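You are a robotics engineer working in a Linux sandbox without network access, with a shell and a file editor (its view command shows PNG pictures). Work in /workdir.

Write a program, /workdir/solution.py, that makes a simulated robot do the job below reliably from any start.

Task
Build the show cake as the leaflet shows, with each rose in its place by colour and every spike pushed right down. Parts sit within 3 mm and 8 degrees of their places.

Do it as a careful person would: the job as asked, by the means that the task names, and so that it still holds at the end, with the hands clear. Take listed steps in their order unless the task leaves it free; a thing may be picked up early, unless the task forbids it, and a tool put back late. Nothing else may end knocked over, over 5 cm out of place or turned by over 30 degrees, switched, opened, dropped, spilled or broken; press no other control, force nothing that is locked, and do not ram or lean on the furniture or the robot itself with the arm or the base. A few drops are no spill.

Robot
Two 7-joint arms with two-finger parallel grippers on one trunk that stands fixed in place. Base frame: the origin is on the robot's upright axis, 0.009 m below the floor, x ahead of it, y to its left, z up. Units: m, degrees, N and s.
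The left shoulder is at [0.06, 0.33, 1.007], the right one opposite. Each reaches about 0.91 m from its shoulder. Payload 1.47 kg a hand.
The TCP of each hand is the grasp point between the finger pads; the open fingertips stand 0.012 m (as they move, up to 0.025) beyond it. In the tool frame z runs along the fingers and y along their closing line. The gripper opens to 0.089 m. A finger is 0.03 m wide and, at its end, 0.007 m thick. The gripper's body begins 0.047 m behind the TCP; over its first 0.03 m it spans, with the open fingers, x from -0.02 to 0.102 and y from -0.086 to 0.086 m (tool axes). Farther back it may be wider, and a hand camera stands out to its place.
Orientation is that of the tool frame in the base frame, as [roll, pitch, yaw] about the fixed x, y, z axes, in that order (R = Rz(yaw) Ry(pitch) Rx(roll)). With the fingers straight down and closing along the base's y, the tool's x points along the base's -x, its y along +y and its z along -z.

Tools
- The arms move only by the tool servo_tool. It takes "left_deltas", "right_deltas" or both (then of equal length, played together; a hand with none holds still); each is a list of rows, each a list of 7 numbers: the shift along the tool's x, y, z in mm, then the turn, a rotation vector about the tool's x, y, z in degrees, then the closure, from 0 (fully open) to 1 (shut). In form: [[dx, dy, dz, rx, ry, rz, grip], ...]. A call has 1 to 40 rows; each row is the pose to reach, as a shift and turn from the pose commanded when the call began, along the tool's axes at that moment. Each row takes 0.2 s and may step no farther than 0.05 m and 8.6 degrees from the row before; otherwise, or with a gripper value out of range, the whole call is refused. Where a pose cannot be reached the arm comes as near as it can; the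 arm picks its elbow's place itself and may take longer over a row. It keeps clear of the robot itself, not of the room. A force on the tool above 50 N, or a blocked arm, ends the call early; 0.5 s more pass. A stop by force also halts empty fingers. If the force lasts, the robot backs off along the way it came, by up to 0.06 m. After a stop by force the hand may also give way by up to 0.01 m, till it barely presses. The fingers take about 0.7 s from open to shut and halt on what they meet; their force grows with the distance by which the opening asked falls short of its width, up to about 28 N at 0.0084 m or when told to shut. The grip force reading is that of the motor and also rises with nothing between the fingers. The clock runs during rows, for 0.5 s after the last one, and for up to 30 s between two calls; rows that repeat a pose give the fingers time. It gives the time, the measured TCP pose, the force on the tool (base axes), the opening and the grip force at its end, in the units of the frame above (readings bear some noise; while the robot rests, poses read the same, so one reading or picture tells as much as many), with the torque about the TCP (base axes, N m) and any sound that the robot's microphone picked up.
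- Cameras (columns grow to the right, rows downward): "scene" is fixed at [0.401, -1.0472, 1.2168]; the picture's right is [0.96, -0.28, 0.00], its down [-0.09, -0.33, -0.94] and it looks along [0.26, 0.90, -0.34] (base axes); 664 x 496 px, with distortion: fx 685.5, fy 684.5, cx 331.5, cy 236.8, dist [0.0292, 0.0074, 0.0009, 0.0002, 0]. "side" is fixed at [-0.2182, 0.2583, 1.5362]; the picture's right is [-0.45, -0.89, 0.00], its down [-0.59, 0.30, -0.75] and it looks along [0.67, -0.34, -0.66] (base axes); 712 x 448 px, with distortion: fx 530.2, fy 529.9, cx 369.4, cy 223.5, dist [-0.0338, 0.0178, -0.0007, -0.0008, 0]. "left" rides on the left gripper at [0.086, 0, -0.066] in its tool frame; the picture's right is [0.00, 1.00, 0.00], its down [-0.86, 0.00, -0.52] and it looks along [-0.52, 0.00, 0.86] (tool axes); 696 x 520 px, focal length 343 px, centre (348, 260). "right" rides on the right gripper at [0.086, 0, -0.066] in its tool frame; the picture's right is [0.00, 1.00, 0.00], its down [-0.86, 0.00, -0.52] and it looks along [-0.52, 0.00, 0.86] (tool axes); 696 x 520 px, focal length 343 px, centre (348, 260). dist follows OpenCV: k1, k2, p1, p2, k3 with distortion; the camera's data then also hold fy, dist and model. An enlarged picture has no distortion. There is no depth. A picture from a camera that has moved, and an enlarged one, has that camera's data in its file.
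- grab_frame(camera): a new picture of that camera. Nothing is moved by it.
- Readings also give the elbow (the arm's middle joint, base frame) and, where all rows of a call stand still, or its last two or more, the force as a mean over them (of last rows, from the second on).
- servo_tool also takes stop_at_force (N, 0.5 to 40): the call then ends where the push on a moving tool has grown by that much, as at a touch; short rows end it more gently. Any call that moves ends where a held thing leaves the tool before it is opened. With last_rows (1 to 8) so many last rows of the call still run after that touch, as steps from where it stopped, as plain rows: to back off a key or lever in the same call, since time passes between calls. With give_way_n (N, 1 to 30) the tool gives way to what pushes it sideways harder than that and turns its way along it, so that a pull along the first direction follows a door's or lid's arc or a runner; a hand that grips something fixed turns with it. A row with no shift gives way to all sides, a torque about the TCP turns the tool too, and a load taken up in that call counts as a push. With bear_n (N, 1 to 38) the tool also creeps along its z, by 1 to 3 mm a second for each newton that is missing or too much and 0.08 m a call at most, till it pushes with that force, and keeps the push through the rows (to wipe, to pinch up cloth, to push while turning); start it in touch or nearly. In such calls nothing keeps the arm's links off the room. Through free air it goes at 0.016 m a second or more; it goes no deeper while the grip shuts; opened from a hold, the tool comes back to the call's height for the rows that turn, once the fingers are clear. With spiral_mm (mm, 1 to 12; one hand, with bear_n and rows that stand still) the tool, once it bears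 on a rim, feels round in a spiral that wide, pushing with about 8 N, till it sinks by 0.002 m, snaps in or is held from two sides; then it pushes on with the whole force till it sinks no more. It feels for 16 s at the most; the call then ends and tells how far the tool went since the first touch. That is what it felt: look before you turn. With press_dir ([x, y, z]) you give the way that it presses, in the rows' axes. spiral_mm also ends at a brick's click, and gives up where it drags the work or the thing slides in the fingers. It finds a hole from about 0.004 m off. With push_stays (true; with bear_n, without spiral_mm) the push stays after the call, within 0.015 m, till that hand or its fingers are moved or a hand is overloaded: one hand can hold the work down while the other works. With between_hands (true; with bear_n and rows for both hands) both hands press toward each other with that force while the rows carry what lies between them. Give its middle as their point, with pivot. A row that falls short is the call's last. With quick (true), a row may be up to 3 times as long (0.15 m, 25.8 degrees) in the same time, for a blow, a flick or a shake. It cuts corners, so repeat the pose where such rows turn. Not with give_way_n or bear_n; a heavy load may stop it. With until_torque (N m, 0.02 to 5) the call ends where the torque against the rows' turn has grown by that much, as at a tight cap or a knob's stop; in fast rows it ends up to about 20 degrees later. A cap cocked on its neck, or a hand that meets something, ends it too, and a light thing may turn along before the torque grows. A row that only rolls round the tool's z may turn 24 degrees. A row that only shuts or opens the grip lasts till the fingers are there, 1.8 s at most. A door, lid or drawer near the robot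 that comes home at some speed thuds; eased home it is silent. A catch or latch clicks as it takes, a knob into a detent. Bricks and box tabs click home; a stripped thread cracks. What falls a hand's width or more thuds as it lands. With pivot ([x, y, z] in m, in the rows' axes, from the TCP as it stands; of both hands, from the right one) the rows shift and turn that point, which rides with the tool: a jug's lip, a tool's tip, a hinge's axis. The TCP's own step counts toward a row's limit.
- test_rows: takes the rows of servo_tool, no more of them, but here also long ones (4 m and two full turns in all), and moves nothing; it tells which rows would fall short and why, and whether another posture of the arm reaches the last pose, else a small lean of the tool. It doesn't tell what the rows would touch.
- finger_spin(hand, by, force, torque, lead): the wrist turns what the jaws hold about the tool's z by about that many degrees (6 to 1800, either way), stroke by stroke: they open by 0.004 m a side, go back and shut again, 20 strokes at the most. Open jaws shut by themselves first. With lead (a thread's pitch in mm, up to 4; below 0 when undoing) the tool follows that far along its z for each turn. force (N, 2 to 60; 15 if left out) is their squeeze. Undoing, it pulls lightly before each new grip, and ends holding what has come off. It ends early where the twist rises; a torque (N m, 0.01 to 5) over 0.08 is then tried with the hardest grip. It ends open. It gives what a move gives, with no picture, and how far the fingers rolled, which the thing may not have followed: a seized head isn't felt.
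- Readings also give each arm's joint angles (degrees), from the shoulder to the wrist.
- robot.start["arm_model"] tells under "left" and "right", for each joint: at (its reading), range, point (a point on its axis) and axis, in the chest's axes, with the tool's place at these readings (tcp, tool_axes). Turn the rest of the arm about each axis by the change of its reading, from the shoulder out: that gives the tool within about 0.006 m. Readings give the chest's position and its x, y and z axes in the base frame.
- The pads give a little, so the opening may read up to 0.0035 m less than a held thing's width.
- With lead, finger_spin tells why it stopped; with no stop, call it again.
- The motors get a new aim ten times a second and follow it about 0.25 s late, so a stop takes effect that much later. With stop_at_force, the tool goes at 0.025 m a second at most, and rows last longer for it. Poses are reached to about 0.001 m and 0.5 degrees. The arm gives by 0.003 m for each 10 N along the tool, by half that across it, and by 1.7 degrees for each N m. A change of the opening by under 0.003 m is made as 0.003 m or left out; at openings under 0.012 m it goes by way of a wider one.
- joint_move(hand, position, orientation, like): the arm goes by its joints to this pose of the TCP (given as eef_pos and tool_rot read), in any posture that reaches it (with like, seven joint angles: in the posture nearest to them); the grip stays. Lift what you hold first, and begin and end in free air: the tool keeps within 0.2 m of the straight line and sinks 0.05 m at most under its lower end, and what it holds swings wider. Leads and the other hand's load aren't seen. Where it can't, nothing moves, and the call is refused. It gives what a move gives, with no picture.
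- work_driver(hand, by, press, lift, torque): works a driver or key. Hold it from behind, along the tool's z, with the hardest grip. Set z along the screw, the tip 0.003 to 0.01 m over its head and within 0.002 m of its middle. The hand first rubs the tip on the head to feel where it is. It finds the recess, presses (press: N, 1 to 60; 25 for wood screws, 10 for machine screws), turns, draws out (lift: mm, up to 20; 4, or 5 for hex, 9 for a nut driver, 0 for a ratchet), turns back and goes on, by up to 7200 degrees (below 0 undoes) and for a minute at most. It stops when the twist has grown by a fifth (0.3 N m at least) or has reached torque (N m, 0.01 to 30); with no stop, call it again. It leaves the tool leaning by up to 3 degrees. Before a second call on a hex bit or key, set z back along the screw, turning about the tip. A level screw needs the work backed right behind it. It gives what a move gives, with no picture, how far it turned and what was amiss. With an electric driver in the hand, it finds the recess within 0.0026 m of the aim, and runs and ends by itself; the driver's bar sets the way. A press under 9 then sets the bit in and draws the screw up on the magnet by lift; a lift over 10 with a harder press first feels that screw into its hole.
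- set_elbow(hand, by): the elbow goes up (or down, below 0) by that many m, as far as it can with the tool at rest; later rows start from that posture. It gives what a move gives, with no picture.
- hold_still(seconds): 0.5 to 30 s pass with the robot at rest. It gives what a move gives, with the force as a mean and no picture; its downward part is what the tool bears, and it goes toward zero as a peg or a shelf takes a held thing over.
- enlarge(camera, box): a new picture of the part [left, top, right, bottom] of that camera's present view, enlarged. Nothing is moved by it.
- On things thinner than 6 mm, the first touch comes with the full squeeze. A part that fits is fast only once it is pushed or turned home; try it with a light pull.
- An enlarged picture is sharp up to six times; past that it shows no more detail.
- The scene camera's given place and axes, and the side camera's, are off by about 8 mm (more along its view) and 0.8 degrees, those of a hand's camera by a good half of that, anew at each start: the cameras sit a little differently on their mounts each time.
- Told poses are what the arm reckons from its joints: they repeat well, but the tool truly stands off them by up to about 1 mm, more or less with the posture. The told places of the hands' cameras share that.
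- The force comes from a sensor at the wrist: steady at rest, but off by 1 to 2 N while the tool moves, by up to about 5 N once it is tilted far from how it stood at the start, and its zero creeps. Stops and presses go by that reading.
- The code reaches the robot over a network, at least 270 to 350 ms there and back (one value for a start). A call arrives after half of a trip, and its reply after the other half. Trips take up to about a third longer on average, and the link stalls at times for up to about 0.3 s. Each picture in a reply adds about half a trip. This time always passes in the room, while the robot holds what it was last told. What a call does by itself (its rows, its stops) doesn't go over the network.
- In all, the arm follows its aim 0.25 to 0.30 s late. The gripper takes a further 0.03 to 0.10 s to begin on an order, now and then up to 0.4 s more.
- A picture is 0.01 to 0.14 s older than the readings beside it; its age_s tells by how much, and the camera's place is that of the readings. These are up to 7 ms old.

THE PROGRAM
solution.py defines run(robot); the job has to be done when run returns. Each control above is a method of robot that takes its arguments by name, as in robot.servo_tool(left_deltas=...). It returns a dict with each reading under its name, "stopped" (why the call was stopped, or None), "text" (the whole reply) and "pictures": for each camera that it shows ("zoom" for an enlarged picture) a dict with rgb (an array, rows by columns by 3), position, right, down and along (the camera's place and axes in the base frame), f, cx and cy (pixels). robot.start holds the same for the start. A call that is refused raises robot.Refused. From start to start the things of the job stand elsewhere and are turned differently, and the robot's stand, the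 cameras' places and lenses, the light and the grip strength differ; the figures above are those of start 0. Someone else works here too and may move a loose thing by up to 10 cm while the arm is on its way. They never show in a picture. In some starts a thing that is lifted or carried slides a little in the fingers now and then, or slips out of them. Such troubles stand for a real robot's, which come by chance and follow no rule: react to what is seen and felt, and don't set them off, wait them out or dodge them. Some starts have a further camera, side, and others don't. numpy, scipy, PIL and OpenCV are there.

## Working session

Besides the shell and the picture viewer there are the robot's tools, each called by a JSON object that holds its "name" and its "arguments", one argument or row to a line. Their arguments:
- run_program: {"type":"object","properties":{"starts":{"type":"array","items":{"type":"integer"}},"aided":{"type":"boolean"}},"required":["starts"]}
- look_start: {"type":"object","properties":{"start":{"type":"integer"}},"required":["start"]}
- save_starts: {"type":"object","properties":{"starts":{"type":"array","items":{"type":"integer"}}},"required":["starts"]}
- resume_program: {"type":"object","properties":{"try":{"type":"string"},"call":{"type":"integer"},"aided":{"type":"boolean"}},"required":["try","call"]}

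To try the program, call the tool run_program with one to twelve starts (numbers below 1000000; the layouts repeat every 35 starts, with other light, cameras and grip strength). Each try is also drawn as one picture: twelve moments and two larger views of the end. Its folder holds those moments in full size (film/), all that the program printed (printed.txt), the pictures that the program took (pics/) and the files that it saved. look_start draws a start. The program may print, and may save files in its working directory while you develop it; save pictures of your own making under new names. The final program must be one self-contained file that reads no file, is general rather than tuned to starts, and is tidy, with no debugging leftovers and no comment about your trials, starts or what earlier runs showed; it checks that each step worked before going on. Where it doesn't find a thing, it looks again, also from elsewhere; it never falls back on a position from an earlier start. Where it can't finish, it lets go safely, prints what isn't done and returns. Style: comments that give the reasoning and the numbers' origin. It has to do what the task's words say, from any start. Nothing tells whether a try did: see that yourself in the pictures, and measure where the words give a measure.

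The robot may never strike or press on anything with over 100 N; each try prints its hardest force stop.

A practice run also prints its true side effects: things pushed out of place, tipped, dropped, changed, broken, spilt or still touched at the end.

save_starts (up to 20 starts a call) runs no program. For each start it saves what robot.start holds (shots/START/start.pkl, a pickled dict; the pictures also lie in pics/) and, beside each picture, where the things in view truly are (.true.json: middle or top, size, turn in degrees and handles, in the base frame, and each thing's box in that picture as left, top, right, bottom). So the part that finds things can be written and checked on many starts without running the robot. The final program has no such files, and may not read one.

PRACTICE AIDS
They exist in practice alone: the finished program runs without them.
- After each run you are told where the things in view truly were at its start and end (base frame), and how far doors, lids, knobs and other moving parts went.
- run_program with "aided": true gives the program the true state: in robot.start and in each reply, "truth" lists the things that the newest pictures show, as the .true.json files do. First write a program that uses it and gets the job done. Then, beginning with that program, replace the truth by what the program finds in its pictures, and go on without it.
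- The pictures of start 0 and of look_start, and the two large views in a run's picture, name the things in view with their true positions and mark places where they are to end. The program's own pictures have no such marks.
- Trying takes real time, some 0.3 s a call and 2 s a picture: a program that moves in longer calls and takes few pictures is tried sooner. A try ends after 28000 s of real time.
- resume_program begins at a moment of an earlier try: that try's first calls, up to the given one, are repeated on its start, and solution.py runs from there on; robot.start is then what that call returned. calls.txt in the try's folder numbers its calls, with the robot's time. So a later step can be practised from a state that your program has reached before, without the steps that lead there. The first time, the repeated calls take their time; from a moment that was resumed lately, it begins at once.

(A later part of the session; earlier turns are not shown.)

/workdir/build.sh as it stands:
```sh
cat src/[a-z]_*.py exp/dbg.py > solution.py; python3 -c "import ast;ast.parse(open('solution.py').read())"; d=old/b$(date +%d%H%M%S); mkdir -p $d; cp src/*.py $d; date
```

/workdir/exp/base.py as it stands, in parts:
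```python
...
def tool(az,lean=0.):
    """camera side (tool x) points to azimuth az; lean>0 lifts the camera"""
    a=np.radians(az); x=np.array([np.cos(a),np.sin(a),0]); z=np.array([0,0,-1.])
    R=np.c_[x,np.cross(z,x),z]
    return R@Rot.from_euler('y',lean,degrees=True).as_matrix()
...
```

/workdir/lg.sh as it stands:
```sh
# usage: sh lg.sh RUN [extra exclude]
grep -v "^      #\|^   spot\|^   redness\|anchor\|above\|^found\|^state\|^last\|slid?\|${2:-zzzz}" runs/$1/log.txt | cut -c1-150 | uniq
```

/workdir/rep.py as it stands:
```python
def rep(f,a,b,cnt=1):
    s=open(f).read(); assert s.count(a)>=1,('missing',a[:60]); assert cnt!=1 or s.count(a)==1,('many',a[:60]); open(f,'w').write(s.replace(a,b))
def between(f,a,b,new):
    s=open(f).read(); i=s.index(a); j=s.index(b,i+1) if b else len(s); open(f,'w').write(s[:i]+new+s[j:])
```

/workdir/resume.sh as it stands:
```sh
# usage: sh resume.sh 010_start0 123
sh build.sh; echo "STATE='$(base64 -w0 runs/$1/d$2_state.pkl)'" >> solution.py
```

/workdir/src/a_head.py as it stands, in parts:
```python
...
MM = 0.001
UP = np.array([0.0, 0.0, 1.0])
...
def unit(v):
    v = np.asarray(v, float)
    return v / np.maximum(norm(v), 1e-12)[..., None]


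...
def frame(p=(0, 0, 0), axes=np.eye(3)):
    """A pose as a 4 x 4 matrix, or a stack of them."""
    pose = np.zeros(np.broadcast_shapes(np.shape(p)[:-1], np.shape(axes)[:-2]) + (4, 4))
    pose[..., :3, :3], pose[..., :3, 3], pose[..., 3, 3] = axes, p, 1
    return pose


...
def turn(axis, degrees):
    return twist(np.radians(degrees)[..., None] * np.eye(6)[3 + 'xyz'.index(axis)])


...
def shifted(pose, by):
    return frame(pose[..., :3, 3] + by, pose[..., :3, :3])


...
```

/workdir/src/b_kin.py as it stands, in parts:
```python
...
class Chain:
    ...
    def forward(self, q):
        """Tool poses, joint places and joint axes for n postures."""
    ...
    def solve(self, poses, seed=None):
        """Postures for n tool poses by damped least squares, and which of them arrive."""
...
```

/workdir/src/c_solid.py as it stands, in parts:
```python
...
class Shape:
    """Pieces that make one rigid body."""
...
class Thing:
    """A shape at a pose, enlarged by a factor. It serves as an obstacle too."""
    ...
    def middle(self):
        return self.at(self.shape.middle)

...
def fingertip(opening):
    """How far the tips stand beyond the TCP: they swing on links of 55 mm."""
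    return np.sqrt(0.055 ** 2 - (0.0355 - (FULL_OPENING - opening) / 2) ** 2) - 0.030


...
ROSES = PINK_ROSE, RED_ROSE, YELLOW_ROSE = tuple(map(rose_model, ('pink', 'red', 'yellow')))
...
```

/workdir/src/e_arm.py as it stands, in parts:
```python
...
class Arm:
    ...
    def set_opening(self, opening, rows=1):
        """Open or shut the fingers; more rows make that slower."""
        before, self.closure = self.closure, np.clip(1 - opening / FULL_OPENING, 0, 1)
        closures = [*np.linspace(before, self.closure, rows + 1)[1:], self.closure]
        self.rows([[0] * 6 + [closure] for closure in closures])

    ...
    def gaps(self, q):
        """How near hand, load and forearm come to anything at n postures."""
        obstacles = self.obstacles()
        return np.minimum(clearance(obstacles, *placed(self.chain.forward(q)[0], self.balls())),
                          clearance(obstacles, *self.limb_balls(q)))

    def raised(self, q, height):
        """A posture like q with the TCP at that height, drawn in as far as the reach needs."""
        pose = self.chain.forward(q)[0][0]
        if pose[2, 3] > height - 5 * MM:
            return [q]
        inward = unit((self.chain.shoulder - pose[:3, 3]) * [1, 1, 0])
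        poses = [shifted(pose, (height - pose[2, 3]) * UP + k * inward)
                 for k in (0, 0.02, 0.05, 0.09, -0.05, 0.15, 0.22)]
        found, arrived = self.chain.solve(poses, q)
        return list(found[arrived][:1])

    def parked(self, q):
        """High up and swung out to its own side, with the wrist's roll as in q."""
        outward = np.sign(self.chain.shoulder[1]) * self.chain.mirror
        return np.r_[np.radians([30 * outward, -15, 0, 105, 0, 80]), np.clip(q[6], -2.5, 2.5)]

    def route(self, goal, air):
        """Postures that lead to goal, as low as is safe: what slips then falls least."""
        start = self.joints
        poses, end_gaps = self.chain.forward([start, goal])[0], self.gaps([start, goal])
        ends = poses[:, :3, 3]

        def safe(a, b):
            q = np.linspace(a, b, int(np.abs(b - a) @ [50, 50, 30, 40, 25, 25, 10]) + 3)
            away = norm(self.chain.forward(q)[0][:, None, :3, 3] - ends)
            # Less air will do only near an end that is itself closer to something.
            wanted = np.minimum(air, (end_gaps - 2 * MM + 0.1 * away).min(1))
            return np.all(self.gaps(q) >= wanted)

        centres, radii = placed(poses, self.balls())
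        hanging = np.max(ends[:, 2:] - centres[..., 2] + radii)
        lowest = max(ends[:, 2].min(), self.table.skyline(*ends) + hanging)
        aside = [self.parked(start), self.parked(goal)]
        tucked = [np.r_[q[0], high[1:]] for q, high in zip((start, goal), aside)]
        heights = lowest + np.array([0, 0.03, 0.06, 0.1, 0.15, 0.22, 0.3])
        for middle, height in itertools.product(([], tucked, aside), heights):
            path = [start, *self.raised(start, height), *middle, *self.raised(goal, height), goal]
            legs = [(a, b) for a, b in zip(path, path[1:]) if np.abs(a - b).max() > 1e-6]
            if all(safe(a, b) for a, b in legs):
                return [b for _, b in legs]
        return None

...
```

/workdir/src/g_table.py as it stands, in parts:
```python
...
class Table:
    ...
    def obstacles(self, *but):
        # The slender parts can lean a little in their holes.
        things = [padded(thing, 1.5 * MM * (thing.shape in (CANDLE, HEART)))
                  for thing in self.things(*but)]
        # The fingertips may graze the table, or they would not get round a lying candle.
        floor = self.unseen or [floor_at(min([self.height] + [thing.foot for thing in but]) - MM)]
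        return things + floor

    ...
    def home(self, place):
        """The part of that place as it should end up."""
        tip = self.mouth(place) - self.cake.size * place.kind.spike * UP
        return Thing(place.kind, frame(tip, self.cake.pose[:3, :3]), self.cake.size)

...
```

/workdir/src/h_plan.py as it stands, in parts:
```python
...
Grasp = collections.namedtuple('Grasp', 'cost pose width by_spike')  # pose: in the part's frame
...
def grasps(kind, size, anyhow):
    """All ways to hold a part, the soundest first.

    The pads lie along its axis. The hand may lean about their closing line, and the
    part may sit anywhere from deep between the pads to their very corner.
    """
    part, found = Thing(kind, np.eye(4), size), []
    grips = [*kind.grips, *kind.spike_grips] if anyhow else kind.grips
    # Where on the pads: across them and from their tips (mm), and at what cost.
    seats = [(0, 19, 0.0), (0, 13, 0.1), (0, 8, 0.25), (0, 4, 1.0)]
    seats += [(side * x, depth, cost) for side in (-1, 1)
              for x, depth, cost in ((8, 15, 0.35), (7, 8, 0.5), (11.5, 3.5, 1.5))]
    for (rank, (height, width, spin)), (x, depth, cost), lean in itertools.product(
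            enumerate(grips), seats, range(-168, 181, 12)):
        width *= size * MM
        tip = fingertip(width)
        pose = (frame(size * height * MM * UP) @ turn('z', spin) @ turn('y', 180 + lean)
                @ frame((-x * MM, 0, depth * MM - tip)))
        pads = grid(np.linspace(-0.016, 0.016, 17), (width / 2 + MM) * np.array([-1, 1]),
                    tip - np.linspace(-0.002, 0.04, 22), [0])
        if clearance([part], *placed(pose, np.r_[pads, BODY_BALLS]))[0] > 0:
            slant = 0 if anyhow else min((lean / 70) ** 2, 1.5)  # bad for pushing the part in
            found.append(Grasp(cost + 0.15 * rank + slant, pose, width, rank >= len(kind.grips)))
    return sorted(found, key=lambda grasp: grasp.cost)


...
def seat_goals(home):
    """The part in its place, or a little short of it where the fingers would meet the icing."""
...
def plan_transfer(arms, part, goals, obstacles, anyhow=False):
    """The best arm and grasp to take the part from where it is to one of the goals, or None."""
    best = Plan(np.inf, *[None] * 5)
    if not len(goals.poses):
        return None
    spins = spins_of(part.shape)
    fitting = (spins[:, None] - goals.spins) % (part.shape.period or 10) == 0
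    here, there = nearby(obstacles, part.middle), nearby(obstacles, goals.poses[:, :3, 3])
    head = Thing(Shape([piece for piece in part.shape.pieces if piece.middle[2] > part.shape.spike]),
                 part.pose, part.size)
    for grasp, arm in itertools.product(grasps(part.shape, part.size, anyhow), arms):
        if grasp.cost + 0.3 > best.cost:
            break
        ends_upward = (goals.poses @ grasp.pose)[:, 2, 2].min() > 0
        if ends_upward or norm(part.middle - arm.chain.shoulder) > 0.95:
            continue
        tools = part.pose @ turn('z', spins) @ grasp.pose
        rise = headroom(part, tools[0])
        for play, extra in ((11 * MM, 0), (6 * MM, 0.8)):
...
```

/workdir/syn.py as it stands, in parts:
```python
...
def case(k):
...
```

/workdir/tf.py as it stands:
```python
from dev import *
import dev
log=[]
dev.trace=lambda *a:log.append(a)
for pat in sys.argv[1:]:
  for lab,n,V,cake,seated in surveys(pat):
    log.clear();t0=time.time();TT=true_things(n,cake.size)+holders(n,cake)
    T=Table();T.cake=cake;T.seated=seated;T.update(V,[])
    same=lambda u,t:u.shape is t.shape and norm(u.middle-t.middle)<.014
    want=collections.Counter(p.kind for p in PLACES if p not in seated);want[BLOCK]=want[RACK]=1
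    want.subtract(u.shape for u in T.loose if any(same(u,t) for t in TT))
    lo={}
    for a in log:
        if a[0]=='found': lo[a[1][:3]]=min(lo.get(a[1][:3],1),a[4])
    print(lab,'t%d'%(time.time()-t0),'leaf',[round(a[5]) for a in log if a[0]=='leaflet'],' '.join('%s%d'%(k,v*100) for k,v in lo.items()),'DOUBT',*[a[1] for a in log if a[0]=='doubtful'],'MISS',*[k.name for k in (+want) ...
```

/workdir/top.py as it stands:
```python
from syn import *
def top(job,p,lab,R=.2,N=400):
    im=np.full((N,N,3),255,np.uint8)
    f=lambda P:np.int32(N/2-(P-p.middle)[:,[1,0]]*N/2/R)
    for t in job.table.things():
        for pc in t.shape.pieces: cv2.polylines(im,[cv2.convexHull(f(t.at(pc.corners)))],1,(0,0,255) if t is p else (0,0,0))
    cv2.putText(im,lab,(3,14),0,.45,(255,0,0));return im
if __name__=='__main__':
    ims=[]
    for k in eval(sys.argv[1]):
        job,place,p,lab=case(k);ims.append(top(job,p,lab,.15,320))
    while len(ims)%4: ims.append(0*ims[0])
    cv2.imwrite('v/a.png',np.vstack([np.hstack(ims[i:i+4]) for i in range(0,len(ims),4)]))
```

View /workdir/v/a.png

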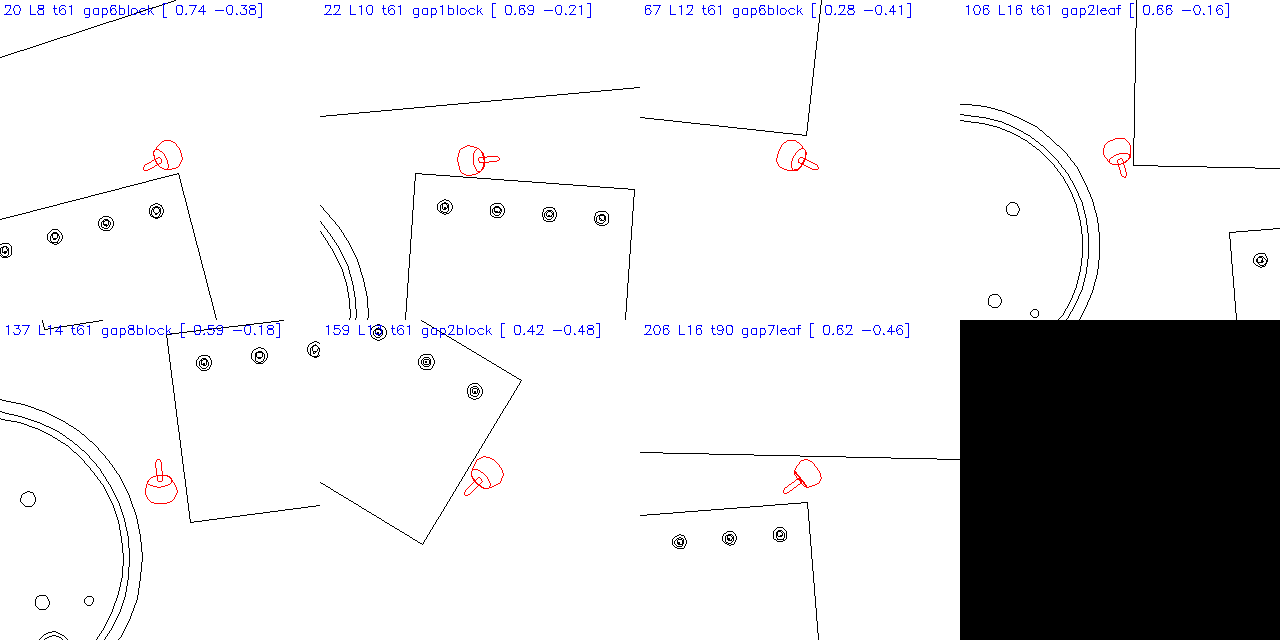

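```bash
cd /workdir && export OMP_NUM_THREADS=1 && cat rep.py && cat > e1.py <<'EOF'
from rep import *
rep('src/h_plan.py','''    return sorted(found, key=lambda grasp: grasp.cost)
''','''    if anyhow and kind in ROSES:
        # One that lies along a wall is taken by its bloom's top and underside, beside the spike.
        width = size * 21 * MM
        for side, x in itertools.product((-90, 90), (-8, 0, 8)):
            pose = (frame(size * 30 * MM * UP) @ turn('z', 90) @ turn('x', side)
                    @ frame((x * MM, 0, -3.5 * MM - fingertip(width))))
            found.append(Grasp(1.0, pose, width, False))
    return sorted(found, key=lambda grasp: grasp.cost)
''')
EOF
python3 e1.py; timeout 500 python3 syn.py "[20,22,67,106,137,159,206]"; ls runs/040_start25/*state.pkl; sh lg.sh 040_start25 | tail -30
```

```text
def rep(f,a,b,cnt=1):
    s=open(f).read(); assert s.count(a)>=1,('missing',a[:60]); assert cnt!=1 or s.count(a)==1,('many',a[:60]); open(f,'w').write(s.replace(a,b))
def between(f,a,b,new):
    s=open(f).read(); i=s.index(a); j=s.index(b,i+1) if b else len(s); open(f,'w').write(s[:i]+new+s[j:])
OK   r2 20 L8 t61 gap6block [ 0.74 -0.38] 5s r 1.6 b90 lean30 | ->t62 y0.06 | l 1.3 b0 lean61
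OK   r2 22 L10 t61 gap1block [ 0.69 -0.21] 7s r 2.6 b90 lean30 | ->t62 y-0.15 | l 1.8 b12 lean49
OK   r2 67 L12 t61 gap6block [ 0.28 -0.41] 4s r 1.2 b90 lean34 | ->t62 y-0.34 | r 1.9 b48 lean13
OK   r2 106 L16 t61 gap2leaf [ 0.66 -0.16] 7s r 1.6 b90 lean30 | ->t62 y-0.20 | l 1.7 b0 lean61
OK   r2 137 L14 t61 gap8block [ 0.59 -0.18] 7s r 1.2 b90 lean28 | ->t62 y-0.41 | r 1.5 b12 lean49
OK   r2 159 L13 t61 gap2block [ 0.42 -0.48] 9s r 2.2 b90 lean63 | ->t62 y-0.24 | l 1.6 b48 lean13
OK   r2 206 L16 t90 gap7leaf [ 0.62 -0.46] 5s r 1.9 b90 lean0 | ->t75 y-0.20 | r 1.6 b12 lean49
runs/040_start25/d157_state.pkl
runs/040_start25/d170_state.pkl
runs/040_start25/d232_state.pkl
runs/040_start25/d283_state.pkl
runs/040_start25/d291_state.pkl
runs/040_start25/d332_state.pkl
runs/040_start25/d372_state.pkl
runs/040_start25/d414_state.pkl
runs/040_start25/d455_state.pkl
runs/040_start25/d495_state.pkl
runs/040_start25/d537_state.pkl
runs/040_start25/d576_state.pkl
runs/040_start25/d617_state.pkl
runs/040_start25/d657_state.pkl
plan relay anyhow NONE [0.579 -0.412 0.733] 57.21
SETBACK no hand can take the part for rose 3 (yellow rose)
cake 0.84
leaflet [0.722 0.263 0.722] 573 284.22 680.78 33.43
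inspect @576 yellow rose r:0.87/122 r:0.65/129 [-0.4 -1.5 -2.0] 53.69 57.06
plan rose 3 (yellow rose) NONE [0.579 -0.412 0.734] 57.06
plan relay NONE [0.579 -0.412 0.734] 57.06
plan relay anyhow NONE [0.579 -0.412 0.734] 57.06
SETBACK no hand can take the part for rose 3 (yellow rose)
cake 0.87
leaflet [0.722 0.263 0.722] 575 284.22 680.78 33.44
inspect @617 yellow rose r:0.73/123 r:0.84/120 [0.6 -0.8 -0.6] 56.28 58.03
plan rose 3 (yellow rose) NONE [0.579 -0.411 0.733] 58.03
plan relay NONE [0.579 -0.411 0.733] 58.03
plan relay anyhow NONE [0.579 -0.411 0.733] 58.03
SETBACK no hand can take the part for rose 3 (yellow rose)
cake 0.83
leaflet [0.722 0.263 0.722] 578 284.22 680.76 33.46
inspect @657 yellow rose r:0.89/116 r:0.82/118 [-0.5 -0.6 2.3] 50.69 56.85
plan rose 3 (yellow rose) NONE [0.578 -0.412 0.733] 56.85
plan relay NONE [0.578 -0.412 0.733] 56.85
plan relay anyhow NONE [0.578 -0.412 0.733] 56.85
SETBACK no hand can take the part for rose 3 (yellow rose)
cake 0.86
leaflet [0.722 0.263 0.722] 591 284.24 681.00 33.24
inspect @697 yellow rose r:0.85/120 r:0.69/121 [1.1 -1.6 1.4] 54.44 55.26
plan rose 3 (yellow rose) NONE [0.579 -0.412 0.734] 55.26
plan relay NONE [0.579 -0.412 0.734] 55.26
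plan relay anyhow NONE [0.579 -0.412 0.734] 55.26
SETBACK no hand can take the part for rose 3 (yellow rose)
```

```bash
cd /workdir && sh lg.sh 040_start25 | head -40 | cut -c1-160; sh resume.sh 040_start25 283; echo "del STEPS[1:]" >> solution.py
```

```text
False
inspect @166 yellow rose r:0.80/127 r:0.86/120 [-8.0 -3.9 5.7] 5.63 57.96
inspect @170 yellow rose r:0.80/125 r:0.85/120 r:0.87/103 [-7.9 -3.9 5.5] 5.63 59.07
plan rose 3 (yellow rose) NONE [0.579 -0.411 0.733] 59.07
plan relay NONE [0.579 -0.411 0.733] 59.07
plan relay anyhow NONE [0.579 -0.411 0.733] 59.07
SETBACK no hand can take the part for rose 2 (red rose)
cake 0.83
leaflet [0.736 0.253 0.722] 300 271.75 667.20 34.55
inspect @210 yellow rose r:0.88/116 r:0.69/131 [0.1 -1.4 0.9] 53.69 57.87
plan rose 3 (yellow rose) NONE [0.579 -0.412 0.734] 57.87
plan relay NONE [0.579 -0.412 0.734] 57.87
inspect @216 pink rose r:0.73/123 r:0.63/128 [0.4 -1.8 3.9] 171.29 176.98
plan rose 2 (red rose) NONE [0.616 -0.408 0.742] 176.98
plan relay NONE [0.616 -0.408 0.742] 176.98
plan relay anyhow right [0.616 -0.408 0.742] tilt176 cost 4.26 beta-108 lean69 open 15.75
inspect @240 yellow rose r:0.73/123 r:0.85/120 [0.3 -0.1 -0.5] 57.87 58.01
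plan rose 3 (yellow rose) NONE [0.579 -0.412 0.733] 58.01
plan relay NONE [0.579 -0.412 0.733] 58.01
inspect @245 red rose l:0.77/130 l:0.82/128 [8.2 0.5 -0.5] 89.94 89.60
plan rose 2 (red rose) left [0.475 0.135 0.737] tilt89 cost 3.11 beta-72 lean17 open 39.02
lost @258 red rose l:0.00/0
gone? 0.20 16.28
held @270 red rose r:0.64/22 r:0.70/48 r:0.75/31 r:0.79/67 [0.9 0.7 -0.2] 0.99 -0.00
   depth 15.08 of 15.00 [-0.0 -0.0] 4 [0.2 0.2 -0.1]
lost @277 red rose l:0.25/51
gone? 0.38 45.58
check @283 red rose r:0.87/87 r:0.81/95 [-0.3 0.4 -0.1] 0.08 0.00
inspect @291 yellow rose r:0.65/132 r:0.88/118 [-0.2 0.0 0.4] 58.01 56.85
plan rose 3 (yellow rose) NONE [0.579 -0.412 0.733] 56.85
plan relay NONE [0.579 -0.412 0.733] 56.85
plan relay anyhow NONE [0.579 -0.412 0.733] 56.85
SETBACK no hand can take the part for rose 3 (yellow rose)
cake 0.76
leaflet [0.723 0.263 0.722] 401 286.35 680.87 35.47
inspect @332 yellow rose r:0.74/123 r:0.84/120 [0.7 -1.8 1.4] 58.64 57.86
plan rose 3 (yellow rose) NONE [0.579 -0.412 0.733] 57.86
plan relay NONE [0.579 -0.412 0.733] 57.86
plan relay anyhow NONE [0.579 -0.412 0.733] 57.86
SETBACK no hand can take the part for rose 3 (yellow rose)
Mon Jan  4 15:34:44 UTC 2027
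```

{"name": "resume_program", "arguments": {
  "try": "040_start25",
  "call": 283
}}

```text
start 25: the program crashed; ended at 824 s after 111 calls; force stops 0; side effects: none; picture: runs/041_start25/film.png
truly, at the start (base frame, m): large cake tier middle [0.647, 0.024, 0.764], turned -82.0 degrees; cake pillar middle [0.632, 0.435, 0.774], turned -51.0 degrees; cake pillar middle [0.661, 0.398, 0.774], turned -51.0 degrees; cake pillar middle [0.691, 0.36, 0.774], turned -51.0 degrees; cake pillar middle [0.72, 0.323, 0.774], turned -51.0 degrees; pink rose middle [0.574, -0.297, 0.754], turned -84.0 degrees; red rose middle [0.568, -0.24, 0.754], turned -14.0 degrees; yellow rose middle [0.579, -0.411, 0.732], turned -53.0 degrees; red rose middle [0.616, -0.407, 0.742], turned 84.0 degrees; pink rose middle [0.769, -0.191, 0.742], turned 105.0 degrees; small cake tier middle [0.485, 0.289, 0.766], turned -117.0 degrees; cake candle middle [0.673, -0.216, 0.776], turned -84.0 degrees; cake candle middle [0.677, -0.263, 0.776], turned -84.0 degrees; cake candle middle [0.682, -0.31, 0.776], turned -84.0 degrees; cake candle middle [0.686, -0.357, 0.776], turned -84.0 degrees; heart topper middle [0.602, 0.472, 0.77], turned -51.0 degrees
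truly, at the end (base frame, m): large cake tier middle [0.647, 0.024, 0.764], turned -82.0 degrees; cake pillar middle [0.632, 0.435, 0.774], turned -51.0 degrees; cake pillar middle [0.661, 0.398, 0.774], turned -51.0 degrees; cake pillar middle [0.691, 0.36, 0.774], turned -51.0 degrees; cake pillar middle [0.72, 0.323, 0.774], turned -51.0 degrees; pink rose middle [0.588, 0.1, 0.805], turned -107.0 degrees; red rose middle [0.571, -0.036, 0.805], turned -7.0 degrees; yellow rose middle [0.552, 0.01, 0.805], turned -68.0 degrees; red rose middle [0.502, 0.135, 0.736], turned -179.0 degrees; pink rose middle [0.611, -0.066, 0.805], turned 123.0 degrees; small cake tier middle [0.485, 0.289, 0.766], turned -117.0 degrees; cake candle middle [0.673, -0.216, 0.776], turned -84.0 degrees; cake candle middle [0.677, -0.263, 0.776], turned -84.0 degrees; cake candle middle [0.682, -0.31, 0.776], turned -84.0 degrees; cake candle middle [0.686, -0.357, 0.776], turned -84.0 degrees; heart topper middle [0.602, 0.472, 0.77], turned -51.0 degrees
Traceback (most recent call last):
  File "solution.py", line 2372, in run
    patch_start(robot);_run(robot)
                       ~~~~^^^^^^^
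  File "solution.py", line 2296, in run
    job.build()
    ~~~~~~~~~^^
  File "solution.py", line 2280, in build
    self.check(self.nearest_arm(self.table.seated.pop(HEART_PLACE)), HEART_PLACE)
                                ~~~~~~~~~~~~~~~~~~~~~^^^^^^^^^^^^^
KeyError: Place(name='the heart', kind=<<run_path>.Kind object at 0x7f04785edd90>, tier=<<run_path>.Kind object at 0x7f04785bacf0>, mouth=(0, 0, 0.092))
```

```bash
cd /workdir && sh lg.sh 041_start25 | head -40 | cut -c1-160; grep -n "" runs/041_start25/log.txt | sed -n 10,50p | cut -c1-200
```

```text
False
inspect @291 yellow rose r:0.69/128 r:0.87/118 [0.1 0.4 0.1] 58.01 57.06
plan rose 3 (yellow rose) NONE [0.579 -0.411 0.733] 57.06
plan relay NONE [0.579 -0.411 0.733] 57.06
plan relay anyhow right [0.579 -0.411 0.733] tilt57 cost 1.88 beta180 lean34 open 30.95
inspect @315 yellow rose l:0.67/116 l:0.51/123 [7.3 34.2 -2.7] 75.06 135.60
inspect @318 yellow rose l:0.65/112 l:0.50/123 l:0.70/108 [7.9 34.3 -2.9] 75.06 137.54
plan rose 3 (yellow rose) NONE [0.475 0.168 0.743] 137.54
plan relay right [0.475 0.168 0.743] tilt137 cost 3.19 beta-72 lean65 open 39.02
inspect @340 yellow rose l:0.74/127 l:0.77/127 [-12.0 39.1 -10.9] 61.54 179.21
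inspect @342 yellow rose l:0.74/127 l:0.77/127 l:0.69/89 [-12.1 39.0 -10.9] 61.54 179.09
plan rose 3 (yellow rose) NONE [0.456 0.173 0.742] 179.09
plan relay NONE [0.456 0.173 0.742] 179.09
plan relay anyhow left [0.456 0.173 0.742] tilt179 cost 3.98 beta-108 lean71 open 15.75
inspect @363 yellow rose l:0.80/126 l:0.79/131 [1.2 7.4 -1.2] 90.01 90.35
plan rose 3 (yellow rose) left [0.618 0.241 0.736] tilt90 cost 3.43 beta-72 lean18 open 39.02
lost @377 yellow rose l:0.47/28
gone? 0.49 258.97
held @382 yellow rose r:0.61/8 r:0.89/77 [0.1 0.4 -0.2] 0.53 0.00
   depth 11.45 of 11.00 [-0.2 0.4] 4 [0.3 0.0 -0.2]
lost @389 yellow rose l:0.40/61
gone? 0.55 304.83
check @394 yellow rose r:0.95/86 r:0.91/91 [0.1 -0.4 -1.4] 0.04 -0.00
10:plan rose 3 (yellow rose) NONE [0.579 -0.411 0.733] 57.06
11:plan relay NONE [0.579 -0.411 0.733] 57.06
12:plan relay anyhow right [0.579 -0.411 0.733] tilt57 cost 1.88 beta180 lean34 open 30.95
13:      #292 t575/132 r servo [0.583 -0.436 0.876] lean17 w30.7 [0.2 0.3 0.2] 
14:      #293 t578/133 r joint [0.571 -0.416 0.870] lean34 w30.7 [0.0 0.4 -0.5] 
15:      #294 t579/133 r joint [0.572 -0.415 0.805] lean34 w30.7 [-0.1 0.7 -0.3] 
16:last @295 yellow rose r:0.86/99 [0.1 -0.1 0.0]
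17:      #296 t581/135 r servo [0.572 -0.415 0.796] lean34 w30.7 [0.0 0.8 -0.3] 
18:      #297 t584/136 r servo [0.571 -0.416 0.763] lean34 w30.7 [0.0 0.7 -0.4] 
19:      #298 t587/138 r servo [0.571 -0.416 0.763] lean34 w19.9 [0.1 0.6 -0.2] 
20:      #299 t589/139 r servo [0.571 -0.416 0.804] lean34 w19.9 [0.0 0.7 -0.4] 
21:      #300 t591/141 r joint [0.571 -0.415 0.911] lean34 w19.9 [-0.2 0.6 -0.3] 
22:      #301 t594/143 r joint [0.470 0.142 0.910] lean14 w19.9 [0.0 -0.3 0.2] 
23:      #302 t600/147 r servo [0.470 0.142 0.807] lean14 w19.9 [-0.3 -0.1 -0.1] 
24:      #303 t602/148 r servo [0.470 0.142 0.784] lean14 w19.9 [-0.1 -0.2 -0.3] 
25:      #304 t604/149 r servo [0.470 0.142 0.777] lean14 w19.9 [-0.2 -0.3 0.5] STOP stopped in row 7 (right hand): the force on the tool changed by as muc
26:      #305 t606/150 r servo [0.470 0.143 0.778] lean14 w28.1 [-0.4 0.5 2.4] 
27:      #306 t608/152 r servo [0.470 0.142 0.819] lean14 w28.1 [0.0 -0.3 -0.1] 
28:state @306
29:      #307 t610/152 r joint [0.471 0.143 0.866] lean14 w28.1 [0.0 -0.2 0.1] 
30:      #308 t613/154 r joint [0.438 -0.547 1.151] lean10 w28.1 [-0.2 0.2 -0.2] 
31:      #309 t616/156 l joint [0.532 0.200 0.871] lean44 w34.8 [-0.7 -0.6 0.5] 
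32:      #310 t618/157 l joint [0.532 0.199 0.864] lean44 w34.8 [-0.6 -0.7 0.7] 
33:      #312 t620/159 l joint [0.532 0.199 0.902] lean44 w34.8 [-0.8 -1.0 0.6] 
34:      #313 t622/160 l joint [0.478 0.046 0.901] lean44 w34.8 [-0.4 -0.8 -0.1] 
35:      #314 t623/161 l joint [0.477 0.047 0.866] lean44 w34.8 [-0.3 -0.6 -0.2] 
36:inspect @315 yellow rose l:0.67/116 l:0.51/123 [7.3 34.2 -2.7] 75.06 135.60
37:      #316 t626/165 l joint [0.477 0.047 0.871] lean44 w34.8 [-0.2 -0.5 0.0] 
38:      #317 t627/166 l joint [0.489 0.146 0.889] lean18 w34.8 [-0.2 -0.2 0.4] 
39:inspect @318 yellow rose l:0.65/112 l:0.50/123 l:0.70/108 [7.9 34.3 -2.9] 75.06 137.54
40:plan rose 3 (yellow rose) NONE [0.475 0.168 0.743] 137.54
41:plan relay right [0.475 0.168 0.743] tilt137 cost 3.19 beta-72 lean65 open 39.02
42:      #319 t639/179 l joint [0.438 0.547 1.151] lean10 w34.8 [-0.2 -0.2 0.3] 
43:      #320 t641/180 r servo [0.437 -0.547 1.151] lean10 w39.1 [-0.1 0.2 -0.1] 
44:      #321 t646/182 r joint [0.457 0.168 0.865] lean65 w39.1 [-0.3 1.2 -0.5] 
45:      #322 t647/183 r joint [0.457 0.169 0.792] lean65 w39.1 [-0.3 1.2 -0.5] 
46:last @323 yellow rose r:0.56/120 [-0.4 0.8 -0.0]
47:      #324 t649/184 r servo [0.457 0.169 0.784] lean65 w39.1 [-0.4 1.6 -0.5] 
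48:      #325 t652/186 r servo [0.456 0.168 0.749] lean65 w39.1 [-0.3 1.3 -0.3] 
49:      #326 t654/187 r servo [0.456 0.168 0.749] lean65 w29.3 [-0.2 1.3 -0.3] 
50:      #327 t656/188 r servo [0.456 0.169 0.791] lean65 w29.3 [-0.3 1.3 -0.7] 
```

```bash
cd /workdir && export OMP_NUM_THREADS=1 && cat > e1.py <<'EOF'
from rep import *
rep('src/h_plan.py','''    head = Thing(Shape([piece for piece in part.shape.pieces if piece.middle[2] > part.shape.spike]),
                 part.pose, part.size)
''','''    over_spike = [piece for piece in part.shape.pieces if piece.middle[2] > part.shape.spike]
    head = Thing(Shape(over_spike), part.pose, part.size)
''')
EOF
python3 e1.py; (timeout 560 python3 syn.py 300 380 > o1.txt 2>&1 &) ; timeout 560 python3 tf.py '036*' '039*' > o2.txt 2>&1; cat o2.txt | cut -c1-200; grep -c OK o1.txt; grep -v '^OK' o1.txt
```

```text
036_start108/d071 t18 leaf [25] sma83 can61 red74 pin74 pil85 hea98 yel92 DOUBT MISS EXTRA
036_start109/d073 t16 leaf [47] sma76 can70 pin87 red76 pil84 hea98 yel94 DOUBT MISS EXTRA
036_start111/d072 t16 leaf [35] sma81 can52 red90 pin78 pil85 hea86 yel88 DOUBT MISS EXTRA
036_start140/d071 t15 leaf [60] sma78 can66 pin88 red92 pil79 hea93 yel94 DOUBT MISS EXTRA
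036_start142/d071 t15 leaf [52] sma85 can54 pin85 red61 pil84 hea95 yel98 DOUBT MISS EXTRA
036_start144/d071 t15 leaf [37] sma70 can63 pin86 red79 pil77 hea97 yel90 DOUBT MISS EXTRA
036_start144/d180 t12 leaf [39] sma70 can66 pin86 red78 pil75 hea97 yel65 DOUBT MISS yellow rose EXTRA ('yellow rose', array([ 0.507, -0.528,  0.755]))
036_start145/d073 t15 leaf [36] sma73 can59 red81 pin85 pil82 hea96 yel94 DOUBT MISS EXTRA
036_start146/d072 t14 leaf [44] sma82 can66 red91 pin81 pil82 hea90 yel96 DOUBT MISS EXTRA
036_start147/d071 t13 leaf [35] sma80 can60 pin88 red91 pil81 hea97 yel97 DOUBT MISS EXTRA
036_start148/d074 t14 leaf [47] sma80 can66 red79 pin81 pil85 hea90 yel96 DOUBT MISS EXTRA
039_start20/d078 t18 leaf [69] sma73 can62 pin63 red64 pil84 hea97 yel98 DOUBT MISS EXTRA
039_start20/d229 t7 leaf [61] sma75 can68 red69 pil82 hea97 DOUBT MISS EXTRA
039_start20/d267 t7 leaf [66] sma72 can63 red62 pil64 hea95 DOUBT MISS EXTRA
039_start20/d305 t7 leaf [92] sma70 can62 red66 pil71 hea94 DOUBT MISS EXTRA
039_start20/d343 t7 leaf [65] sma66 can63 red68 pil76 hea96 DOUBT MISS EXTRA
039_start20/d384 t7 leaf [46] sma69 can66 red64 pil83 hea96 DOUBT MISS EXTRA
039_start20/d422 t7 leaf [69] sma70 can68 red69 pil82 hea97 DOUBT MISS EXTRA
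039_start20/d463 t7 leaf [90] sma73 can63 red63 pil70 hea95 DOUBT MISS EXTRA
039_start20/d501 t7 leaf [] sma70 can60 red64 pil67 hea94 DOUBT MISS EXTRA
039_start20/d541 t7 leaf [52] sma66 can60 red67 pil76 hea94 DOUBT MISS EXTRA
039_start20/d579 t8 leaf [52] sma70 can68 red64 pil82 hea97 DOUBT MISS EXTRA
039_start21/d071 t13 leaf [47] sma83 can56 pin84 red82 pil76 hea95 yel91 DOUBT MISS EXTRA
039_start22/d073 t13 leaf [30] sma75 can70 red82 pin82 pil82 hea94 yel90 DOUBT MISS EXTRA
039_start25/d071 t15 leaf [35] sma79 can63 red56 pin85 pil86 hea96 yel94 DOUBT MISS EXTRA
039_start25/d210 t9 leaf [82] sma82 can63 red57 pil83 hea95 yel79 DOUBT MISS EXTRA
039_start25/d257 t9 leaf [95] sma84 can64 red59 pil86 hea96 yel89 DOUBT MISS EXTRA
039_start25/d299 t9 leaf [43] sma81 can59 red52 pil83 hea94 yel89 DOUBT MISS EXTRA
039_start25/d339 t10 leaf [84] sma81 can59 pil76 hea94 yel90 DOUBT MISS red rose EXTRA
039_start25/d380 t9 leaf [42] sma80 can62 pin55 pil86 hea96 yel87 DOUBT MISS red rose EXTRA ('pink rose', array([ 0.613, -0.405,  0.739]))
039_start25/d420 t9 leaf [45] sma82 can65 red58 pil84 hea97 yel83 DOUBT MISS EXTRA
039_start25/d460 t9 leaf [68] sma84 can60 red58 pil87 hea96 yel92 DOUBT MISS EXTRA
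039_start25/d500 t9 leaf [66] sma82 can62 red52 pil81 hea93 yel93 DOUBT MISS EXTRA
039_start25/d540 t9 leaf [39] sma80 can63 pil77 hea96 yel78 DOUBT MISS red rose EXTRA
039_start25/d581 t9 leaf [32] sma79 can61 red55 pil84 hea96 yel76 DOUBT MISS EXTRA
039_start29/d071 t14 leaf [43] sma81 can67 pin82 red66 pil83 hea97 yel95 DOUBT MISS EXTRA
039_start29/d325 t7 leaf [59] sma82 can66 red78 pil82 hea98 DOUBT MISS EXTRA
039_start29/d363 t7 leaf [50] sma83 can69 red74 pil83 hea94 DOUBT MISS EXTRA
78
FAIL r1 344 L5 t61 gap4leaf [ 0.7 -0.4] 0s !no hand can take the par
FAIL r11 351 L17 t61 gap0large [ 0.37 -0.35] 34s r 4.6 b72 lean29 | !the right arm finds no c | r 6.6 b72 lean29 | !the right arm finds no c | r 7.1 b84 lean36 | !the right arm finds no c | r 8.6 b72 lean29 | !the right arm finds no c | r 9.1 b84 lean36 | !the right arm finds no
```

```bash
cd /workdir && export OMP_NUM_THREADS=1 && awk '{print $2}' o1.txt | sort | uniq -c; grep '!' o1.txt | cut -c1-250; timeout 400 python3 top.py "[344,351]"; cat > t1.py <<'EOF'
from syn import *
job,place,p,lab=case(351)
T=job.table
plan=plan_transfer(job.arms,p,seat_goals(T.home(place)),T.obstacles(p))
a=plan.arm;q=plan.posture
print(np.degrees(q).round(),plan.tool[:3,2],plan.tool[:3,3],a.gaps(q))
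a.set_opening(plan.opening)
print(a.gaps(q))
for h in (.8,.85,.9,.95,1.0,1.1):
    r=a.raised(q,h)
    if r:
        Q=np.linspace(q,r[0],12);print(h,np.degrees(r[0]).round(),a.chain.forward(r[0])[0][0][:3,3].round(3),(a.gaps(Q)/MM).round())
    else: print(h,None)
print(np.degrees(a.chain.limits).round() if hasattr(a.chain,'limits') else a.chain.__dict__.keys())
EOF
python3 t1.py; cat src/b_kin.py
```

```text
     53 r1
      1 r11
     25 r2
      1 r3
FAIL r1 344 L5 t61 gap4leaf [ 0.7 -0.4] 0s !no hand can take the par
FAIL r11 351 L17 t61 gap0large [ 0.37 -0.35] 34s r 4.6 b72 lean29 | !the right arm finds no c | r 6.6 b72 lean29 | !the right arm finds no c | r 7.1 b84 lean36 | !the right arm finds no c | r 8.6 b72 lean29 | !the right arm finds no c | r 9.1 b84 lea
[ -8. -16.  -1. 169.  71.  25.  -3.] [ 0.348  0.346 -0.871] [ 0.361 -0.346  0.757] [0.003]
[0.003]
0.8 [ -8. -16.  -1. 169.  71.  25.  -3.] [ 0.361 -0.346  0.799] [3. 3. 3. 3. 3. 3. 3. 3. 3. 3. 3. 3.]
0.85 [-13. -30.  -0. 171.  50.  33.  17.] [ 0.361 -0.346  0.85 ] [ 3.  2.  0. -0.  1.  4.  8. 12. 16. 20. 19. 19.]
0.9 [-18. -40.   1. 168.  40.  45.  27.] [ 0.361 -0.346  0.9  ] [ 3. -2. -2.  9.  9. 13. 20. 28. 28. 29. 29. 29.]
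0.95 [-21. -46.   2. 163.  34.  55.  33.] [ 0.361 -0.346  0.95 ] [ 3. -5.  5.  6. 21. 36. 39. 41. 43. 46. 48. 50.]
1.0 [-23. -49.   2. 157.  32.  63.  37.] [ 0.361 -0.346  1.   ] [ 3. -2. -1. 21. 30. 44. 54. 58. 63. 68. 72. 77.]
1.1 [-25. -48.   1. 141.  29.  78.  44.] [ 0.361 -0.346  1.1  ] [  3.  -3.  15.  26.  57.  79.  87.  94.  85. 109. 118. 124.]
dict_keys(['at', 'ends', 'low', 'high', 'points', 'axes', 'tool', 'shoulder', 'mirror', 'cross'])
# -------------------------------------------------------------- kinematics

class Chain:
    """One arm's joints, from the model in robot.start.

    The controller follows rows by local steps and can end with a flipped wrist,
    so postures are chosen here and handed to joint_move.
    """

    def __init__(self, start, side):
        model = start['arm_model'][side]
        chest = frame(start['chest position'], np.array(start['chest axes']).T)
        self.at = np.radians(model['at'])
        self.ends = np.array(model['range']).T
        # Stay off the joints' ends, and off the straight elbow at 23 degrees.
        self.low, self.high = np.radians(self.ends + [[8], [-8]])
        self.low[3] = np.radians(42)
        self.points = apply(chest, model['point'])
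        self.axes = unit(np.array(model['axis']) @ chest[:3, :3].T)
        tool_axes = Rotation.from_matrix(np.array(model['tool_axes']).T).as_matrix()
        self.tool = chest @ frame(model['tcp'], tool_axes)
        self.shoulder = self.points[0]
        self.mirror = np.sign(self.axes[0, 2])  # the odd joints of one arm count the other way
        self.cross = np.array([np.cross(np.eye(3), a) for a in self.axes])

    def forward(self, q):
        """Tool poses, joint places and joint axes for n postures."""
        q = np.atleast_2d(q)
        rot, shift = np.tile(np.eye(3), (len(q), 1, 1)), np.zeros((len(q), 3))
        points, axes = [], []
        for d, point, axis, k in zip((q - self.at).T, self.points, self.axes, self.cross):
            points.append(rot @ point + shift)
            axes.append(rot @ axis)
            d = d[:, None, None]
            rot = rot @ (np.eye(3) + np.sin(d) * k + (1 - np.cos(d)) * (k @ k))
            shift = points[-1] - rot @ point
        moved = np.tile(np.eye(4), (len(q), 1, 1))
        moved[:, :3, :3], moved[:, :3, 3] = rot, shift
        return moved @ self.tool, np.stack(points, 1), np.stack(axes, 1)

    def natural(self, poses):
        """Elbow-up first guesses: the arm in the upright plane through the wrist."""
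        out = heading(poses[:, :3, 3] - 0.1 * poses[:, :3, 2] - self.shoulder)
        x, z = poses[:, :3, 0], poses[:, :3, 2]
        level_x = x + (z - UP) * (x[:, 2] / np.maximum(1 - z[:, 2], 1e-6))[:, None]
        q = np.tile(np.radians([0.0, 5, 0, 100, 0, 70, 0]), (len(poses), 1))
        q[:, 0] = self.mirror * np.radians(out)
        q[:, 6] = self.mirror * np.radians(wrap(out - heading(level_x)))
        return q

    def solve(self, poses, seed=None):
        """Postures for n tool poses by damped least squares, and which of them arrive."""
        poses = np.asarray(poses).reshape(-1, 4, 4)
        q = self.natural(poses) if seed is None else np.broadcast_to(seed, (len(poses), 7))
        rounds = 40 if seed is None else 16
        for i in range(rounds + 1):
            q = np.clip(q, self.low, self.high)
            now, points, axes = self.forward(q)
            rot = poses[:, :3, :3] @ now[:, :3, :3].transpose(0, 2, 1)
            error = np.c_[poses[:, :3, 3] - now[:, :3, 3],
                          0.3 * Rotation.from_matrix(rot).as_rotvec()]
            if i == rounds:
                return q, norm(error) < 0.7 * MM
            jac = np.concatenate([np.cross(axes, now[:, None, :3, 3] - points), 0.3 * axes], 2)
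            # The spare joint is used to keep the upper arm and the forearm untwisted.
            wish = -q * [0, 0, 0.3, 0, 0.1, 0, 0] * (seed is None and i < rounds - 12)
            free = np.ones_like(q)
            for _ in range(2):  # the second pass leaves out joints that push on an end
                j = jac * free[:, :, None]
                jt = j.transpose(0, 2, 1)
                rest = error[:, :, None] - jt @ wish[:, :, None]
                step = wish * free + (j @ np.linalg.solve(jt @ j + 1e-4 * np.eye(6), rest))[:, :, 0]
                free = 1.0 * ~((q <= self.low) & (step < 0) | (q >= self.high) & (step > 0))
            q = q + step / np.maximum(1, np.abs(step).max(1, keepdims=True) / 0.35)

    def strain(self, q):
        """How awkward postures are: 0 at ease, about 1 near an end or stretched."""
        d = np.degrees(np.atleast_2d(q))
        room = np.minimum(d - self.ends[0], self.ends[1] - d)
        return (np.sum(np.clip((25 - room) / 20, 0, None) ** 2, 1) * 0.5
                + np.clip((62 - d[:, 3]) / 20, 0, None) ** 2
                + (d[:, 2] / 90) ** 2 + (d[:, 4] / 150) ** 2)
```

View /workdir/v/a.png

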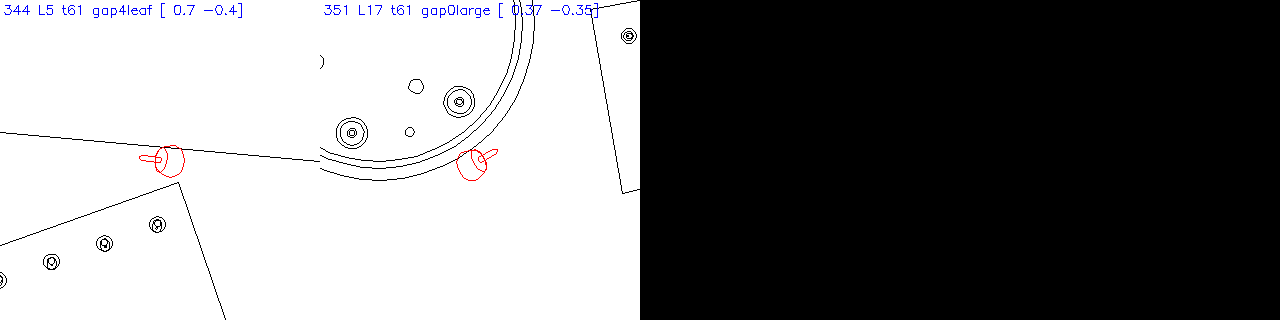

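```bash
cd /workdir && export OMP_NUM_THREADS=1 && grep -n "raised" src/*.py; cat > e1.py <<'EOF'
from rep import *
between('src/e_arm.py','    def raised(self','    def parked(self','''    def ladder(self, q, height, rungs):
        """Postures from q up till the TCP is at that height, drawn in as far as the reach needs."""
        pose, postures = self.chain.forward(q)[0][0], [q]
        rise, inward = height - pose[2, 3], unit((self.chain.shoulder - pose[:3, 3]) * [1, 1, 0])
        for share in rungs if rise > 5 * MM else ():
            poses = [shifted(pose, share * (rise * UP + k * inward))
                     for k in (0, 0.02, 0.05, 0.09, -0.05, 0.15, 0.22)]
            found, arrived = self.chain.solve(poses, postures[-1])
            postures += list(found[arrived][:1])
        return postures

''')
rep('src/e_arm.py','''        for middle, height in itertools.product(([], tucked, aside), heights):
            path = [start, *self.raised(start, height), *middle, *self.raised(goal, height), goal]
''','''        # A move by the joints bows out. In a tight spot, more rungs keep the hand's way straight.
        for rungs, middle, height in itertools.product(
                ([1], [0.12, 0.3, 0.6, 1]), ([], tucked, aside), heights):
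            up, down = (self.ladder(q, height, rungs) for q in (start, goal))
            path = up + middle + down[::-1]
''')
EOF
python3 e1.py; timeout 500 python3 syn.py "[351,344]"; grep -h "^plan" runs/03[0-9]*/log.txt | grep -v NONE | sed 's/.*cost //' | awk '{print int($1)}' | sort -n | uniq -c; grep -B1 -h "SETBACK" <(cat runs/03[0-9]*/log.txt | grep -v '^      #' | grep -v '^state') | grep -A1 "^plan" | grep -v NONE | grep -v "no hand" | grep -v '^--' | cut -c1-140
```

```text
src/e_arm.py:129:    def raised(self, q, height):
src/e_arm.py:165:            path = [start, *self.raised(start, height), *middle, *self.raised(goal, height), goal]
OK   r1 351 L17 t61 gap0large [ 0.37 -0.35] 2s r 4.6 b72 lean29
FAIL r1 344 L5 t61 gap4leaf [ 0.7 -0.4] 0s !no hand can take the par
    443 0
     35 1
     11 2
      5 3
      3 4
      1 6
plan the heart left [0.430 0.041 0.735] tilt81 cost 2.94 beta35 lean56 open 15.01
SETBACK the left arm finds no clear way
plan relay left [0.461 -0.216 0.750] tilt179 cost 4.92 beta-120 lean59 open 42.80
SETBACK the left arm finds no clear way
```

```bash
cd /workdir && export OMP_NUM_THREADS=1 && for f in $(grep -l "no clear way" runs/0[34][0-9]*/log.txt); do echo $f; grep -B14 "no clear way" $f | grep -v "^--" | grep -E "^(state|plan|SETB|refused|inspect)" | cut -c1-150; done; grep -h "Setback" runs/037*/printed.txt | sort | uniq -c
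```

```text
runs/030_start111/log.txt
inspect @733 heart l:0.27/173 l:0.35/183 [5.8 2.2 0.4] 90.72 91.03
inspect @737 heart l:0.23/116 l:0.50/140 l:0.65/104 [-6.7 -9.8 -0.6] 90.72 81.05
plan the heart left [0.430 0.041 0.735] tilt81 cost 2.94 beta35 lean56 open 15.01
SETBACK the left arm finds no clear way
runs/039_start29/log.txt
inspect @182 red rose r:0.77/144 r:0.71/144 [-0.8 -0.7 1.8] 177.96 179.36
plan rose 2 (red rose) NONE [0.461 -0.216 0.750] 179.36
plan rose 4 (red rose) NONE [0.461 -0.216 0.750] 179.36
plan relay left [0.461 -0.216 0.750] tilt179 cost 4.92 beta-120 lean59 open 42.80
SETBACK the left arm finds no clear way
inspect @229 red rose l:0.81/149 l:0.70/151 [-0.1 -2.6 -3.3] 89.77 89.72
plan rose 2 (red rose) right [0.497 0.225 0.744] tilt89 cost 2.15 beta-24 lean65 open 42.80
SETBACK the right arm finds no clear way
     11 Setback: no hand can take the part for rose 2 (red rose).
     10 Setback: no hand can take the part for rose 4 (red rose).
      1 Setback: the heart stands askew.
      3 Setback: the left arm finds no clear way.
      1 Setback: the part for rose 4 (red rose) is nowhere to be seen.
      1 Setback: the pillar is not where it was seen.
      1 Setback: the right arm finds no clear way.
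      1 Setback: the small tier has been moved.
      1 Setback: the yellow rose has been moved.
```

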